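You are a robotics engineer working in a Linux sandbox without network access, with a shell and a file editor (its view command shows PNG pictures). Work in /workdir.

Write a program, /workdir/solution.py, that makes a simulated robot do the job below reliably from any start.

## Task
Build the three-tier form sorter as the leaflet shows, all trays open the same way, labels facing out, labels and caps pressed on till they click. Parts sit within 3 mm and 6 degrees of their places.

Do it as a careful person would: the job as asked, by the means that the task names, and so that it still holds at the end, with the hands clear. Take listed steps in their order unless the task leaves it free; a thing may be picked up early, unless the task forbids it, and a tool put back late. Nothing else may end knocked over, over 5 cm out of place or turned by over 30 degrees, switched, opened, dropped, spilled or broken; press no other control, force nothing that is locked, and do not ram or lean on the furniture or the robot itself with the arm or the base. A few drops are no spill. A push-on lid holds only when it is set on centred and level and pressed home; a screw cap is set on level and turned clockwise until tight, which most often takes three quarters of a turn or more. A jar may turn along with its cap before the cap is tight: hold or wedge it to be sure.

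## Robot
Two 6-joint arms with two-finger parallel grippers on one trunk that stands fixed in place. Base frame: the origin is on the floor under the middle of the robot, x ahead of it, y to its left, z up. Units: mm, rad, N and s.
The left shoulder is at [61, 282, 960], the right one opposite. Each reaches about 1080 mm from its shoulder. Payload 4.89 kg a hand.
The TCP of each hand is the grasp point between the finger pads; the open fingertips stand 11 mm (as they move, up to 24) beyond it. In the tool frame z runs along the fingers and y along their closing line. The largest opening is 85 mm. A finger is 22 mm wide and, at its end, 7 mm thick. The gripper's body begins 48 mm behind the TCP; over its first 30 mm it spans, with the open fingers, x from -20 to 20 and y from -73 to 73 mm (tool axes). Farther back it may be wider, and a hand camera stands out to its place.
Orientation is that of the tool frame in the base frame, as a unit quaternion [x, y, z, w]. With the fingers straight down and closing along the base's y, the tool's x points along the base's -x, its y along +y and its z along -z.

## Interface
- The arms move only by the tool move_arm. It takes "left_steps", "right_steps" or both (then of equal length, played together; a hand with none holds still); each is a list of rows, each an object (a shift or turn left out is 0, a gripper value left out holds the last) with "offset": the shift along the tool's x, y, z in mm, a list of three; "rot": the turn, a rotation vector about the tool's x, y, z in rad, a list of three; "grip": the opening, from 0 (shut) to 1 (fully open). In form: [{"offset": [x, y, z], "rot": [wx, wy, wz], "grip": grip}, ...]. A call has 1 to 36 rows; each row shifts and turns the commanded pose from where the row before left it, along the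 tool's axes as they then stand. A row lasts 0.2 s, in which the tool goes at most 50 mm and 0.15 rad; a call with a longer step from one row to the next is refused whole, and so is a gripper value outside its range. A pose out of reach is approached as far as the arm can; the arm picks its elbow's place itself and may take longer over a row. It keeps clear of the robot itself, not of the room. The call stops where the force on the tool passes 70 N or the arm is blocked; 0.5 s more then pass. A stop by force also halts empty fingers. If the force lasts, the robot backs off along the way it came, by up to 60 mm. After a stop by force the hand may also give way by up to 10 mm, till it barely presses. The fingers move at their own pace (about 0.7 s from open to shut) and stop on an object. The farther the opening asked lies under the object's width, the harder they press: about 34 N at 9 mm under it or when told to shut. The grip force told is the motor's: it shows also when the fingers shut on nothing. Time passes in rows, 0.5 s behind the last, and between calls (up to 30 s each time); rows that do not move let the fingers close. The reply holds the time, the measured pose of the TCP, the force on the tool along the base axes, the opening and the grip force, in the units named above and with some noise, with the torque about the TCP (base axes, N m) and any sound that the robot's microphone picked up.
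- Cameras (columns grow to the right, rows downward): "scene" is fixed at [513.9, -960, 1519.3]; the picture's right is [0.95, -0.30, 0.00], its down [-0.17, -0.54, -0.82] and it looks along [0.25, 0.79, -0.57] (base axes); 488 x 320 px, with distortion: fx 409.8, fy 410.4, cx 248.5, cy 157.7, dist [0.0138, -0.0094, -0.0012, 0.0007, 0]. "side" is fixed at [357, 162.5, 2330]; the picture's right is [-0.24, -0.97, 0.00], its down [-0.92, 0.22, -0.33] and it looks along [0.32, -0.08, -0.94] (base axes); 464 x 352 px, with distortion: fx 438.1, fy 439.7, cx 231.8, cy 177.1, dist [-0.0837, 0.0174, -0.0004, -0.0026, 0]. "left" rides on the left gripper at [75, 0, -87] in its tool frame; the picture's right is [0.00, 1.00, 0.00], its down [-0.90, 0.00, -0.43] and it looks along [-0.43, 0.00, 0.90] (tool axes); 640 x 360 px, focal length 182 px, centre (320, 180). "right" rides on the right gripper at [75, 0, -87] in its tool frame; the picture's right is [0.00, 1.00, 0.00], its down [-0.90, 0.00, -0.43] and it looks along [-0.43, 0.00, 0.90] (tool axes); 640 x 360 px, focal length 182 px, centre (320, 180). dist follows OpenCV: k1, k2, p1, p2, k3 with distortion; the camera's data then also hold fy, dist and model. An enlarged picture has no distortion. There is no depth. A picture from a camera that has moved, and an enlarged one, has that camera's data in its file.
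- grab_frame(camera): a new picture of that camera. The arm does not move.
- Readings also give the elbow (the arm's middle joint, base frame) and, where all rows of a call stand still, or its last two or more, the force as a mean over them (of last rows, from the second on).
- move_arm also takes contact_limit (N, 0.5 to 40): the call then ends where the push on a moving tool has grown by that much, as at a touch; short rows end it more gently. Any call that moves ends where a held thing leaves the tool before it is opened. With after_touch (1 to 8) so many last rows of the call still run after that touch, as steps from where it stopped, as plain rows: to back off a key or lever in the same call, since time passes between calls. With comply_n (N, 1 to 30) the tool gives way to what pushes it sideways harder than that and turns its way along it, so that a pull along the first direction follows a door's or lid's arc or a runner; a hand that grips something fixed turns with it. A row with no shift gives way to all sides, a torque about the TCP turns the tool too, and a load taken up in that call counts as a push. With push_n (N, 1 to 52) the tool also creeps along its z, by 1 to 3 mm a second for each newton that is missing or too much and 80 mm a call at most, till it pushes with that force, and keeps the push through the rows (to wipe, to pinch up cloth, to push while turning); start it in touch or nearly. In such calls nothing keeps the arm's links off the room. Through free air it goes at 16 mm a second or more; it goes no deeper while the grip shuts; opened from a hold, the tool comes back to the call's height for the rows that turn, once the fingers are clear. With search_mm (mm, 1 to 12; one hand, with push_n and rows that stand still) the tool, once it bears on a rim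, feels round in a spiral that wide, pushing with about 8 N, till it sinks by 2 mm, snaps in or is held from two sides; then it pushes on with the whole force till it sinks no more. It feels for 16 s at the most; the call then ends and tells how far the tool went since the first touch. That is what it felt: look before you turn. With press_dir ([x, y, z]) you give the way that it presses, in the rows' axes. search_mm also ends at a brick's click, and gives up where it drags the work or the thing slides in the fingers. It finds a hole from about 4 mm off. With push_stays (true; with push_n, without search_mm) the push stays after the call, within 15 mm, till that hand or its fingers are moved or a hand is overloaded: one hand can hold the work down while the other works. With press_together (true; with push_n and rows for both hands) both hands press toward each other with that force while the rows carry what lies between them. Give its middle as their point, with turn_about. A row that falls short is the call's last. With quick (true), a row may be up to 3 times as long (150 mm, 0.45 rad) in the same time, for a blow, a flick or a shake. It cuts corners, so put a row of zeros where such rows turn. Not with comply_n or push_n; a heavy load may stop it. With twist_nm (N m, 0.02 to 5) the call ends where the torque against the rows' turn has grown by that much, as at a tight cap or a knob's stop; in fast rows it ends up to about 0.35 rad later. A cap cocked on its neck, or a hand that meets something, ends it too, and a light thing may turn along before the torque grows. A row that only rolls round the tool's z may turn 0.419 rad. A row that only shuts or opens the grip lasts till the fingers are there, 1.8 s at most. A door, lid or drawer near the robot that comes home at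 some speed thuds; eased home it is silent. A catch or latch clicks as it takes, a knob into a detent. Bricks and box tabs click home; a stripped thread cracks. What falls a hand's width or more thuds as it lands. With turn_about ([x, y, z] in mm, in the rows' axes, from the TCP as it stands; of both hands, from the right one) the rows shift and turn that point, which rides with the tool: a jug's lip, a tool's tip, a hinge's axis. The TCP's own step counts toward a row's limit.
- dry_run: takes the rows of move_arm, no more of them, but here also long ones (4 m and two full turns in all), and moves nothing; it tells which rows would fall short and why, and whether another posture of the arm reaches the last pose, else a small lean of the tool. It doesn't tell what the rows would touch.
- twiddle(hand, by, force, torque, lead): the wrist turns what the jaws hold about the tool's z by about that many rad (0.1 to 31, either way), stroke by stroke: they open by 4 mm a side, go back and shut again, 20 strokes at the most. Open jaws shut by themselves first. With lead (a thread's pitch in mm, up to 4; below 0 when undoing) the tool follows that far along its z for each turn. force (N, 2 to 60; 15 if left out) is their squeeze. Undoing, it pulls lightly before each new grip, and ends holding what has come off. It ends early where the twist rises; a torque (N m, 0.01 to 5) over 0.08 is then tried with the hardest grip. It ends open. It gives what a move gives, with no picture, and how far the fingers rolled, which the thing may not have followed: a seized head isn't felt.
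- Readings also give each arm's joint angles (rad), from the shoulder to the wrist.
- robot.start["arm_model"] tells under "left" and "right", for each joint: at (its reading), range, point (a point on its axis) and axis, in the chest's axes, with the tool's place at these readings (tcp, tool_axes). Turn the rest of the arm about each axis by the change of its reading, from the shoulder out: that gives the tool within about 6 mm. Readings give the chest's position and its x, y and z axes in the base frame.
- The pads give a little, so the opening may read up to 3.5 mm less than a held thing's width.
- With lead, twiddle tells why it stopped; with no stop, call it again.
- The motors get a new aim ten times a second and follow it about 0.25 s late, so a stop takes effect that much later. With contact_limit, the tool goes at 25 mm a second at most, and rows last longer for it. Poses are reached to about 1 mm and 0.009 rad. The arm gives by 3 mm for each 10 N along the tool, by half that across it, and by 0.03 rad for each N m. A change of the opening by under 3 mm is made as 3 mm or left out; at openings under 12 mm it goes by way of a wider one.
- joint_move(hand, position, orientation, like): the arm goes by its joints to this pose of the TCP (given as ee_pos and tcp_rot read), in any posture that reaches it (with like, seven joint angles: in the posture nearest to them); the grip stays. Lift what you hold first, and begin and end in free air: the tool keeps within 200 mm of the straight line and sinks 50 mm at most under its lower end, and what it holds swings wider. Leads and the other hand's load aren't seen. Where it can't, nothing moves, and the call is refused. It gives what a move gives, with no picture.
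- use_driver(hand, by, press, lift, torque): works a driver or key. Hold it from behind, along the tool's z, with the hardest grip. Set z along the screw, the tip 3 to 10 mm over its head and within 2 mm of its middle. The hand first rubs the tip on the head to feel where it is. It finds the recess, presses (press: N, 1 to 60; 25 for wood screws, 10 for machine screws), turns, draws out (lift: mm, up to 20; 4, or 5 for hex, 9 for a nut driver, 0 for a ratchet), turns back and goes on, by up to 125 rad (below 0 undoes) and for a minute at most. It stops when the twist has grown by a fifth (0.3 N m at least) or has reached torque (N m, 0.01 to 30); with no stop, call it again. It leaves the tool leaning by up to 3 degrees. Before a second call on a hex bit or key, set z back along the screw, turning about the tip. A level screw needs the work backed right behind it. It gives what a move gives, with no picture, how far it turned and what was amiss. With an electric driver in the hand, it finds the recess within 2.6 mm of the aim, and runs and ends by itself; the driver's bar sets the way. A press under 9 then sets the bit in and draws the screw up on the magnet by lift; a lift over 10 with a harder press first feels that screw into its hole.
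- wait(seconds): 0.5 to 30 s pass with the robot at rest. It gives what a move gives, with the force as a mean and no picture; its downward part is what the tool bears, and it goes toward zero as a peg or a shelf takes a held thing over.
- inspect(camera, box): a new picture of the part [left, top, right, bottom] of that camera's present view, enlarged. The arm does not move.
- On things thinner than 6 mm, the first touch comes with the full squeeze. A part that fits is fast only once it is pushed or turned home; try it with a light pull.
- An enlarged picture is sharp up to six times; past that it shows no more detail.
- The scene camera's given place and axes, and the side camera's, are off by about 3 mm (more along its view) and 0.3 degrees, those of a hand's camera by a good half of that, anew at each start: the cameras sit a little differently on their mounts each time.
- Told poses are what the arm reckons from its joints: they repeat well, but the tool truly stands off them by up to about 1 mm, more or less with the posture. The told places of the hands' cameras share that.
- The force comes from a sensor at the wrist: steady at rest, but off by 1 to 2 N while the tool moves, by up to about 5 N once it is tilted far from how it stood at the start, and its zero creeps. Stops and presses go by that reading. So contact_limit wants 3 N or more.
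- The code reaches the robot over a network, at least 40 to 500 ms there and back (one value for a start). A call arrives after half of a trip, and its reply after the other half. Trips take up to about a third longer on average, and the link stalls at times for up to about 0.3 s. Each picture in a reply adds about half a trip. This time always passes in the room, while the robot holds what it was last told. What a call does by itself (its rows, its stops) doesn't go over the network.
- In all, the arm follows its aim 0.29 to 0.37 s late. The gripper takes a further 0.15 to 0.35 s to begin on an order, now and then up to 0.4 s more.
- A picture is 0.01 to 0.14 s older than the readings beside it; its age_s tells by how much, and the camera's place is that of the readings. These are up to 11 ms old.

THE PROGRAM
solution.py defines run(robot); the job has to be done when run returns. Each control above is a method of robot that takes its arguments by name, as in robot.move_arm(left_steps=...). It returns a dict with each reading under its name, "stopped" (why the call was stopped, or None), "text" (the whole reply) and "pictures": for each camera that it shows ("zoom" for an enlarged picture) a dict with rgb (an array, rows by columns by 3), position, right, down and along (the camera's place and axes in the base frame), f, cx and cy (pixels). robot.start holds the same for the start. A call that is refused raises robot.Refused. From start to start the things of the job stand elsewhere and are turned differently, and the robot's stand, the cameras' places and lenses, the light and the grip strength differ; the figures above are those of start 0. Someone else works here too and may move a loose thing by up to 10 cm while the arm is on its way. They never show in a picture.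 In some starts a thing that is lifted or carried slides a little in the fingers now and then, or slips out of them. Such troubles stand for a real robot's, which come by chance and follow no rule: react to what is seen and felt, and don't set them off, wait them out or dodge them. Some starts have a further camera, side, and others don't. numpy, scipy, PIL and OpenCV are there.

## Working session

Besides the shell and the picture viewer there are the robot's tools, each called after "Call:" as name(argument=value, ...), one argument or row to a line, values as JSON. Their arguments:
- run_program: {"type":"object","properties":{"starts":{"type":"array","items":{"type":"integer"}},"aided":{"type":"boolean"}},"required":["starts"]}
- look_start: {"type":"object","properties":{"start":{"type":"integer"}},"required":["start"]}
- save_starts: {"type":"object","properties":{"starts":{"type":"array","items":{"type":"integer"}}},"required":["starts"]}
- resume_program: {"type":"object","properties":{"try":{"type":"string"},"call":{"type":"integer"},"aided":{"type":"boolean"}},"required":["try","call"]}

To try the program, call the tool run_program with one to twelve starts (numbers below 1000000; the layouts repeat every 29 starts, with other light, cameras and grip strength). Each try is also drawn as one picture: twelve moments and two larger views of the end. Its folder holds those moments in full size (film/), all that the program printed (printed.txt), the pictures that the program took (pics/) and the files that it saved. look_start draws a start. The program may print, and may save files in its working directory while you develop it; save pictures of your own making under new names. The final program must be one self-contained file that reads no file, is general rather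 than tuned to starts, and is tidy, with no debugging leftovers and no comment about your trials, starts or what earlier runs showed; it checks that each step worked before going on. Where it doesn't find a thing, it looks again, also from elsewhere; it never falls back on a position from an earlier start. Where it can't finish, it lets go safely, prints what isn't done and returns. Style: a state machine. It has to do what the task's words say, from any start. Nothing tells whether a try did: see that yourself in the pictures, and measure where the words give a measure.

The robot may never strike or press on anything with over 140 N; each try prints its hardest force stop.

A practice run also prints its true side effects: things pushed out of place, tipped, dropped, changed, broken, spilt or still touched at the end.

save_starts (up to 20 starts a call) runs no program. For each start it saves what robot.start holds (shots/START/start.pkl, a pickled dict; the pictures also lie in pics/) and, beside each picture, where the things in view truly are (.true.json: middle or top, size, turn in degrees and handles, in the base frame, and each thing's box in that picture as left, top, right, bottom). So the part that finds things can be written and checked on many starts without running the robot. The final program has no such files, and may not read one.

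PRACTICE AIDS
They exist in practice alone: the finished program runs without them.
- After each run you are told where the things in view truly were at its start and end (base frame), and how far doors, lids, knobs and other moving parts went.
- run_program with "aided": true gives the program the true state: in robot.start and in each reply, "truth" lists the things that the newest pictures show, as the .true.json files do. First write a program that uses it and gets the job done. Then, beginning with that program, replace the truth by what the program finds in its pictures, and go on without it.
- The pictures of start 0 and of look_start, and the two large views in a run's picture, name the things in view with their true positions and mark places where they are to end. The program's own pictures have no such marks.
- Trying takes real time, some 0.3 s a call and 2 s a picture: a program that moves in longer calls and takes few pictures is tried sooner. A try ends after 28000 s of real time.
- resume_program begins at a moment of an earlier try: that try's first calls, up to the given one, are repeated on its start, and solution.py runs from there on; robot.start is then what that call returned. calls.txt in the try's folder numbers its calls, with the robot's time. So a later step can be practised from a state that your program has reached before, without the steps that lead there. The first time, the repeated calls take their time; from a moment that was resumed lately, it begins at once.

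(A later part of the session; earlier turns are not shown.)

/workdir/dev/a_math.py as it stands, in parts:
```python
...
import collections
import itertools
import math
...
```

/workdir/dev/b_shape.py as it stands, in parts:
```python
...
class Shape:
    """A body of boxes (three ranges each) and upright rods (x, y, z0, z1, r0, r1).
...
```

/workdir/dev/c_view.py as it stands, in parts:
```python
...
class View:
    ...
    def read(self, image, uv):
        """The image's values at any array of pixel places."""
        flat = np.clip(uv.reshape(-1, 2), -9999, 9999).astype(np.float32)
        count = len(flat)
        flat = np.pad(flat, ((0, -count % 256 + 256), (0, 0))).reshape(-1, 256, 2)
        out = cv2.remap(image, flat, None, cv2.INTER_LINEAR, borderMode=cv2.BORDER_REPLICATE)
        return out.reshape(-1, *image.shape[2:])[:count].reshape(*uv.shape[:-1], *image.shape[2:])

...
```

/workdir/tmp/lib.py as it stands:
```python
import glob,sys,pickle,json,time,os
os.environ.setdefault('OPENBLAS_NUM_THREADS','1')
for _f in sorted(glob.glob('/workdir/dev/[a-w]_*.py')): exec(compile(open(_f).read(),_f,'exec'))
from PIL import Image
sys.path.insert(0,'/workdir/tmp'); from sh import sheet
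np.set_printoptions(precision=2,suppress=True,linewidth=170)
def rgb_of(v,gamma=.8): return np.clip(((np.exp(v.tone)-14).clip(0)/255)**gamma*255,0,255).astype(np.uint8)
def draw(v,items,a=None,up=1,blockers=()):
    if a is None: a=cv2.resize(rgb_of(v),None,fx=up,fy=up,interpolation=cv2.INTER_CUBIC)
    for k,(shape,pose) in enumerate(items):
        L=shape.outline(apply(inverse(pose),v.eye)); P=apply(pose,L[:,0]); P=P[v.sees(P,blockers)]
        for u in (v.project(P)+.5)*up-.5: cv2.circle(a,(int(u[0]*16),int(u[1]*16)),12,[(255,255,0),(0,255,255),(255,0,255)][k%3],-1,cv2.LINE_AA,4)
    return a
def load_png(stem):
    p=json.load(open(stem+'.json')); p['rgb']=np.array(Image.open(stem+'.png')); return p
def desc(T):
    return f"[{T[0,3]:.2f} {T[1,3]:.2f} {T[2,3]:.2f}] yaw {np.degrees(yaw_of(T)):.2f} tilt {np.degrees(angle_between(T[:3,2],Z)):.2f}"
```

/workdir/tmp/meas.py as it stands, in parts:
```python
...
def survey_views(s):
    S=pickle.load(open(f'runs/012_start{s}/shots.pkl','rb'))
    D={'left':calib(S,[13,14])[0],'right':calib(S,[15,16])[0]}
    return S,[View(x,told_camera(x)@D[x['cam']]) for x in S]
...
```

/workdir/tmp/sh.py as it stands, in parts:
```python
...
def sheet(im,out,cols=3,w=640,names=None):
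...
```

View /workdir/tmp/a.png

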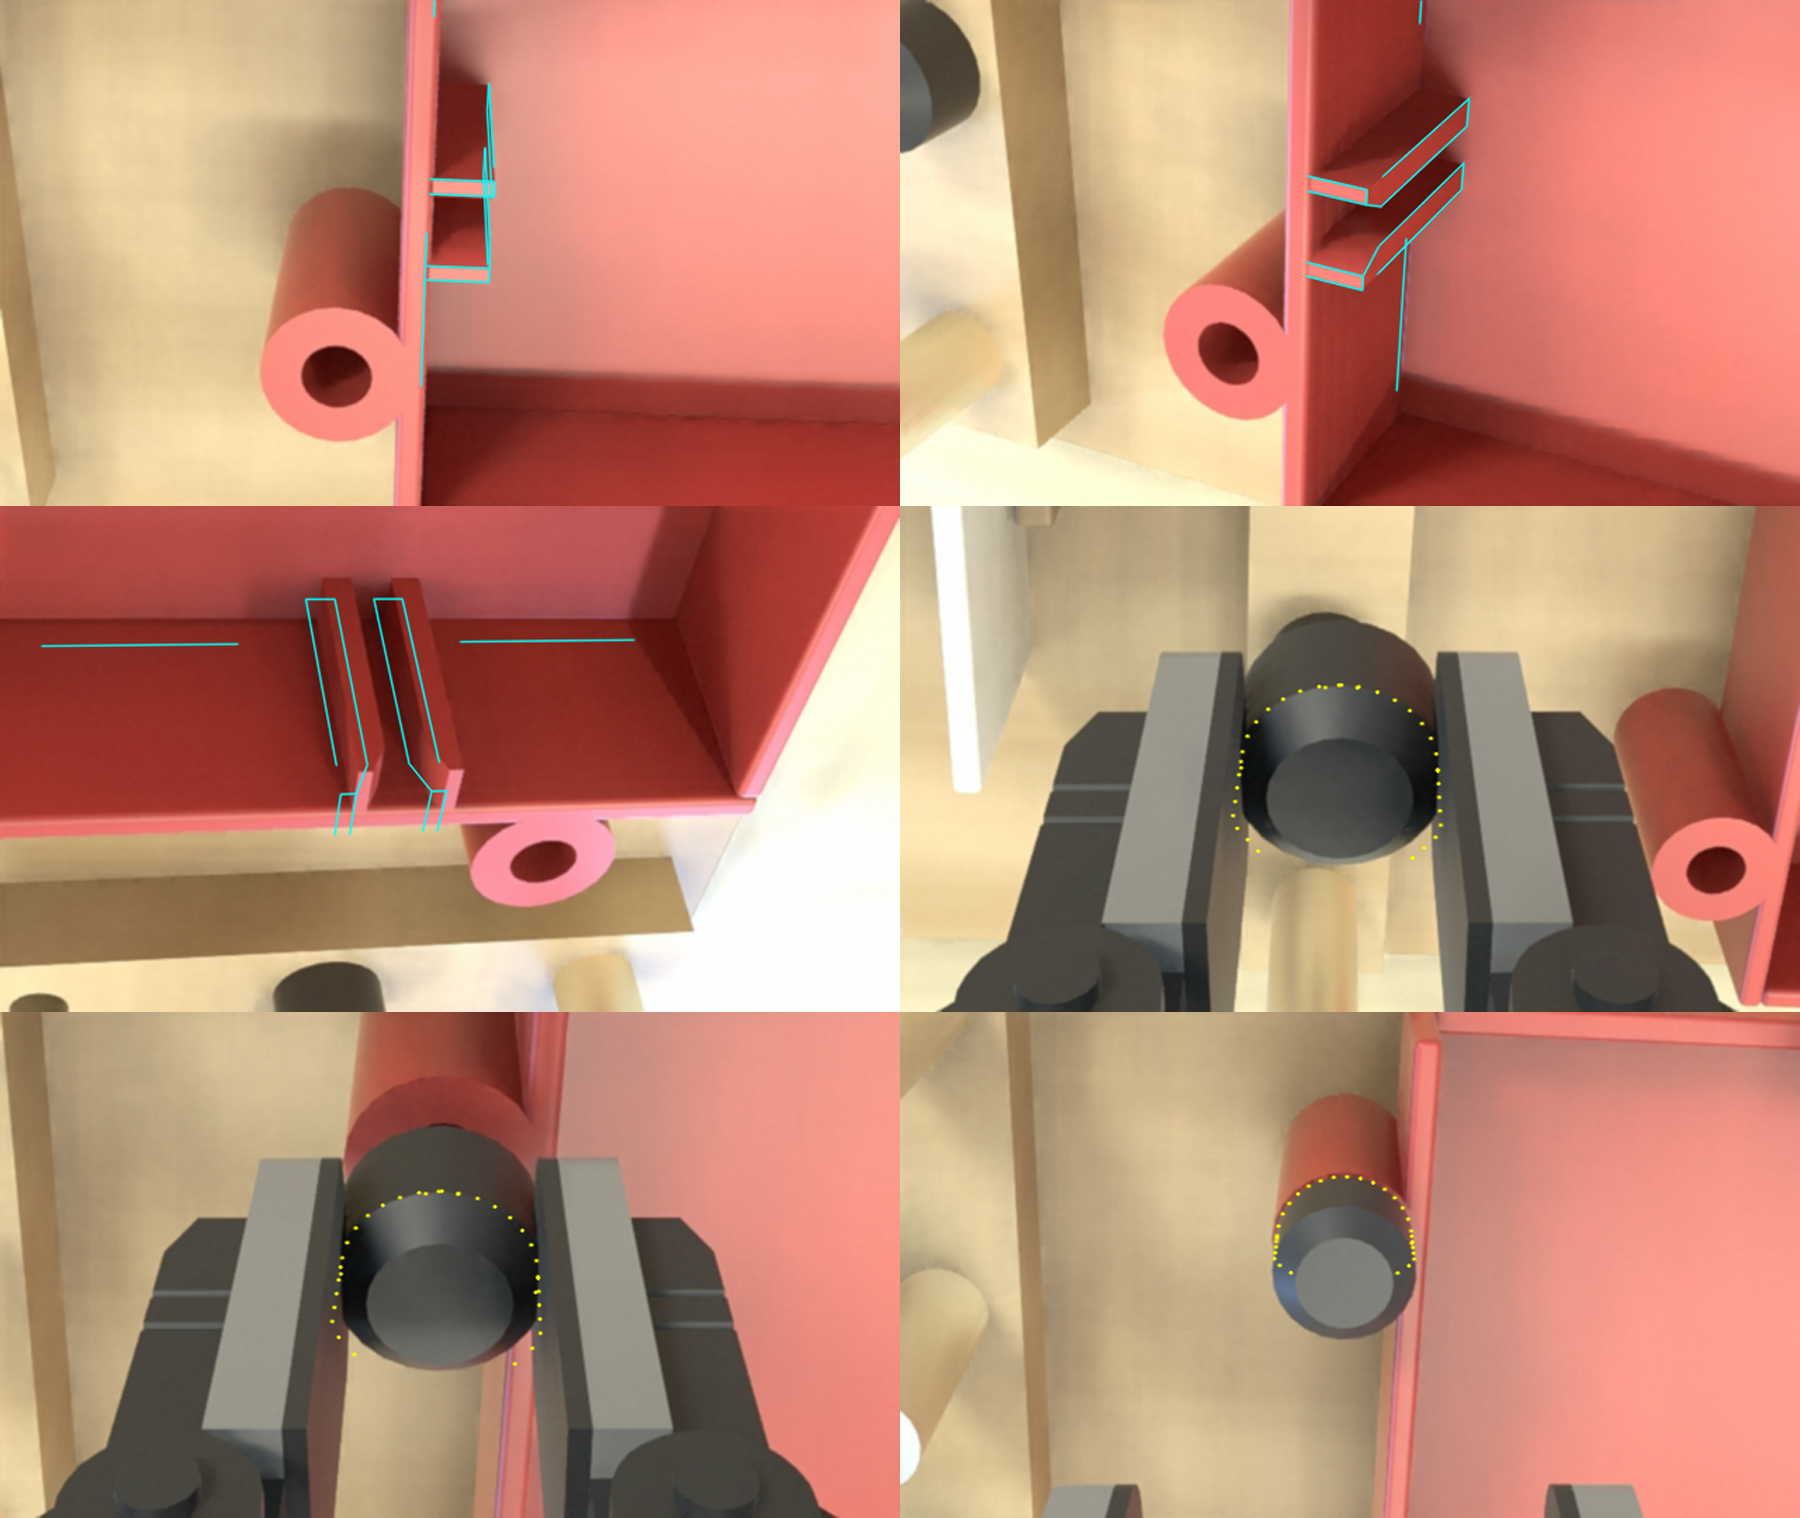

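```bash
cd /workdir; cat > dev/d_parts.py <<'E'


# ------------------------------------------------------ the parts of the kit

TRAY_HEIGHT, TIER = 36.0, 76.0
HOLES = [(90.0, 91.0), (90.0, -91.0), (-90.0, 91.0), (-90.0, -91.0)]
GUIDE_X = 70.0
RAIL_RISERS, RAIL_CAPS = (-115.0, -69.0, -23.0, 115.0), (23.0, 69.0)
BOARD_TOP, RAIL_TOP, HOLDER_Y = 8.0, 24.0, 50.0
SLOT = np.array([(-2.5, -16, -10), (-2.5, 16, -10), (2.5, 16, -10), (2.5, -16, -10)], float)
WINDOW = np.array([(-6, -25, -7), (-6, 25, -7), (-6, 25, 7), (-6, -25, 7)], float)


def tray_shape(guides):
    """Origin under the middle of the floor, x toward the back wall."""
    boxes = [[(-117, 117), (-83, 83), (0, 3)], [(114, 117), (-80, 80), (3, 36)],
             [(-117, -114), (-80, 80), (3, 16)], [(-117, -114), (-15, 15), (16, 26)]]
    for side in (-1, 1):
        boxes.append([(-117, 117), (80 * side, 83 * side), (3, 36)])
        for way in (-1, 1) if guides else ():
            boxes.append([(GUIDE_X + 4.5 * way, GUIDE_X + 6.5 * way), (72 * side, 80 * side), (3, 36)])
    return Shape(boxes, rods=[(x, y, 0, 36, 9.5, 9.5) for x, y in HOLES],
                 rings=[(x, y, 36, 4.25) for x, y in HOLES], pitch=6)


def rack_shape(side):
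    """A packing board with its rail; origin on the table under the middle of the rail."""
    boxes = [[(-140, 140), (-255 * side, 75 * side), (0, BOARD_TOP)],
             [(-130, 130), (-12, 12), (BOARD_TOP, RAIL_TOP)]]
    for way in (-1, 1) if side < 0 else ():
        boxes.append([(-50, 50), (2.6 * way - HOLDER_Y, 8.5 * way - HOLDER_Y), (BOARD_TOP, 20)])
    return Shape(boxes, pitch=8)


PLAIN_TRAY, TOP_TRAY = tray_shape(False), tray_shape(True)
RISER_SHAPE = Shape(rods=[(0, 0, -20, 20, 7, 7), (0, 0, -29, 29, 4, 4), (0, 0, 29, 34, 4, 2),
                          (0, 0, -34, -29, 2, 4)], rings=[(0, 0, 34, 2), (0, 0, -34, 2)], pitch=2)
CAP_SHAPE = Shape(rods=[(0, 0, -7, 3, 9, 9), (0, 0, 3, 7, 9, 6), (0, 0, -15, -7, 4, 4)],
                  rings=[(0, 0, 3, 9), (0, 0, 7, 6)], pitch=2)
LABEL_SHAPE = Shape([[(-5.9, 5.9), (-28.9, 28.9), (-9.9, 9.9)]], pitch=2.5)
DIVIDER_SHAPE = Shape([[(-2, 2), (-78.5, 78.5), (-20, 20)]], pitch=4)


# ---------------------------------------------------------------- the hand

def finger_tip(opening):
    """How far the fingertips stand beyond the TCP."""
    return math.sqrt(57.5 ** 2 - (opening / 2 - 5.6) ** 2) - 33.0


def finger_lines(opening):
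    """The outline of the two finger plates as the hand's own camera sees it."""
    tip, paths = finger_tip(opening), []
    for side in (-1, 1):
        y, back = side * opening / 2, side * (opening / 2 + 6.5)
        paths += [[(-11, y, tip - 24), (-11, y, tip - 8)], [(-4, y, tip), (4, y, tip)],
                  [(10.15, y + side, tip - 2.2), (10.15, back - side, tip - 2.2)],
                  [(11, back, tip - 15), (11, back, tip - 7)],
                  [(11, y + 2.5 * side, tip - 37.5), (11, back - 0.5 * side, tip - 37.5)]]
    return Shape(paths=paths, pitch=1.0)


@functools.lru_cache(maxsize=None)
def hand_shape(opening):
    """What the hand hides from a camera."""
    tip, half = finger_tip(opening), opening / 2
    boxes = [[(-21, 21), (-43, 43), (-100, -47)]]
    for side in (-1, 1):
        for x, y0, y1, z0, z1 in ((11.3, half + 0.3, half + 7.3, tip - 38, tip + 0.3),
                                  (8, half + 7, half + 15, tip - 45, tip - 5),
                                  (20, half - 1, half + 36, tip - 60, tip - 38),
                                  (20, half * 0.6 - 1, half + 36, -95, tip - 48)):
            boxes.append([(-x, x), (side * y0, side * y1), (z0, z1)])
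    return Shape(boxes, rods=[(0, 0, -290, -100, 42, 42)], pitch=100)


@functools.lru_cache(maxsize=None)
def hand_balls(opening):
    """Balls (x, y, z, r) in the tool frame that fill the gripper, its camera and the last joint."""
    tip, half = finger_tip(opening), opening / 2
    balls = [(0, 0, z, 43) for z in range(-130, -281, -30)]
    balls += [(81, 0, -107, 24), (58, 0, -121, 17), (-40, 0, -100, 22), (-40, 0, -122, 22)]
    for side in (-1, 1):
        balls += [(x, side * (half + y), tip - 0.5, 0.5)
                  for x in (-10.5, -5, 0, 5, 10.5) for y in (0.5, 6.5)]
        balls += [(x, side * (half + 3.5), tip - z, 3.5)
                  for x in (-7.5, 0, 7.5) for z in (4, 10, 16, 23, 31)]
        balls += [(x, side * (half + 9.5), tip - z, 4.5) for x in (-3.5, 3.5) for z in (12, 20, 29)]
        balls += [(0, side * (half + 14), tip - 38, 10), (0, side * 8, -66, 20), (0, side * 22, -85, 22)]
        for x in (-7, 7):
            balls += [(x, side * (half + 8), tip - 49, 13), (x, side * (half + 21), tip - 52, 13),
                      (x, side * (half / 2 + 29), tip / 2 - 64, 15)]
    return np.array(balls, float)
E
sed -i 's/^import itertools$/import functools\nimport itertools/' dev/a_math.py
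cat > dev/e_colour.py <<'E'


# ----------------------------------------------------------------- colours

def wood_tone(view):
    """The brightness and the warmth (red over blue) of the bare wood in a picture."""
    r, g, b = view.tone[::4, ::4].reshape(-1, 3).T
    wood = (r - b > 0.18) & (r - g > -0.12) & (r - g < 0.35) & (g - b > 0.12) & (g > 4.0)
    if wood.mean() < 0.01:
        return float(np.percentile(g, 75)), 0.45
    return float(np.median(g[wood])), float(np.median((r - b)[wood]))


def colour_mask(view, colour):
    """The pixels that have the colour of a kind of part."""
    r, g, b = cv2.split(view.tone)
    if colour == "red":
        return (r - g > 0.36) & (r - g > 1.6 * (g - b))
    if colour == "green":
        return (g - r > 0.17) & (g - b > 0.08)
    if colour == "blue":
        return (b - r > 0.27) & (b - g > 0.08)
    light, warmth = wood_tone(view)
    plain = (r - b < 0.45 * warmth) & (r - b > -0.35) & (np.abs(g - (r + b) / 2) < 0.12)
    if colour == "black":
        return plain & (g < light - 0.3) | (np.maximum(np.maximum(r, g), b) < light - 1.1)
    if colour == "pale":
        return plain & (g >= light - 0.3)
    return (r - b > 0.55 * warmth) & (r - g < 0.4) & (r - g > -0.15) & (g > light - 0.8)
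E
cat > tmp/t4.py <<'E'
exec(open('tmp/meas.py').read().split("if __name__")[0])
ims=[]
for s,ids in ((29,(0,5,6)),(31,(1,6,10)),(34,(0,5,6)),(38,(1,3,12)),(40,(5,7,6)),(44,(1,5,6))):
    S,V=survey_views(s)
    for i in ids:
        v=V[i]; a=rgb_of(v)//2
        for c,col in (('wood',(120,90,40)),('pale',(255,255,255)),('black',(255,0,255)),('red',(255,0,0)),('green',(0,255,0)),('blue',(0,80,255))): a[colour_mask(v,c)]=col
        if i==0: a=draw(v,[(Shape([[(a_,b_) for a_,b_ in zip(l,h)] for l,h in zip(hand_shape(85).low,hand_shape(85).high)],pitch=2),S[i]['tool'])],a)
        ims.append(a)
sheet(ims,'tmp/a.png',3,620)
E
python tmp/t4.py
```

```text
(no output)
```

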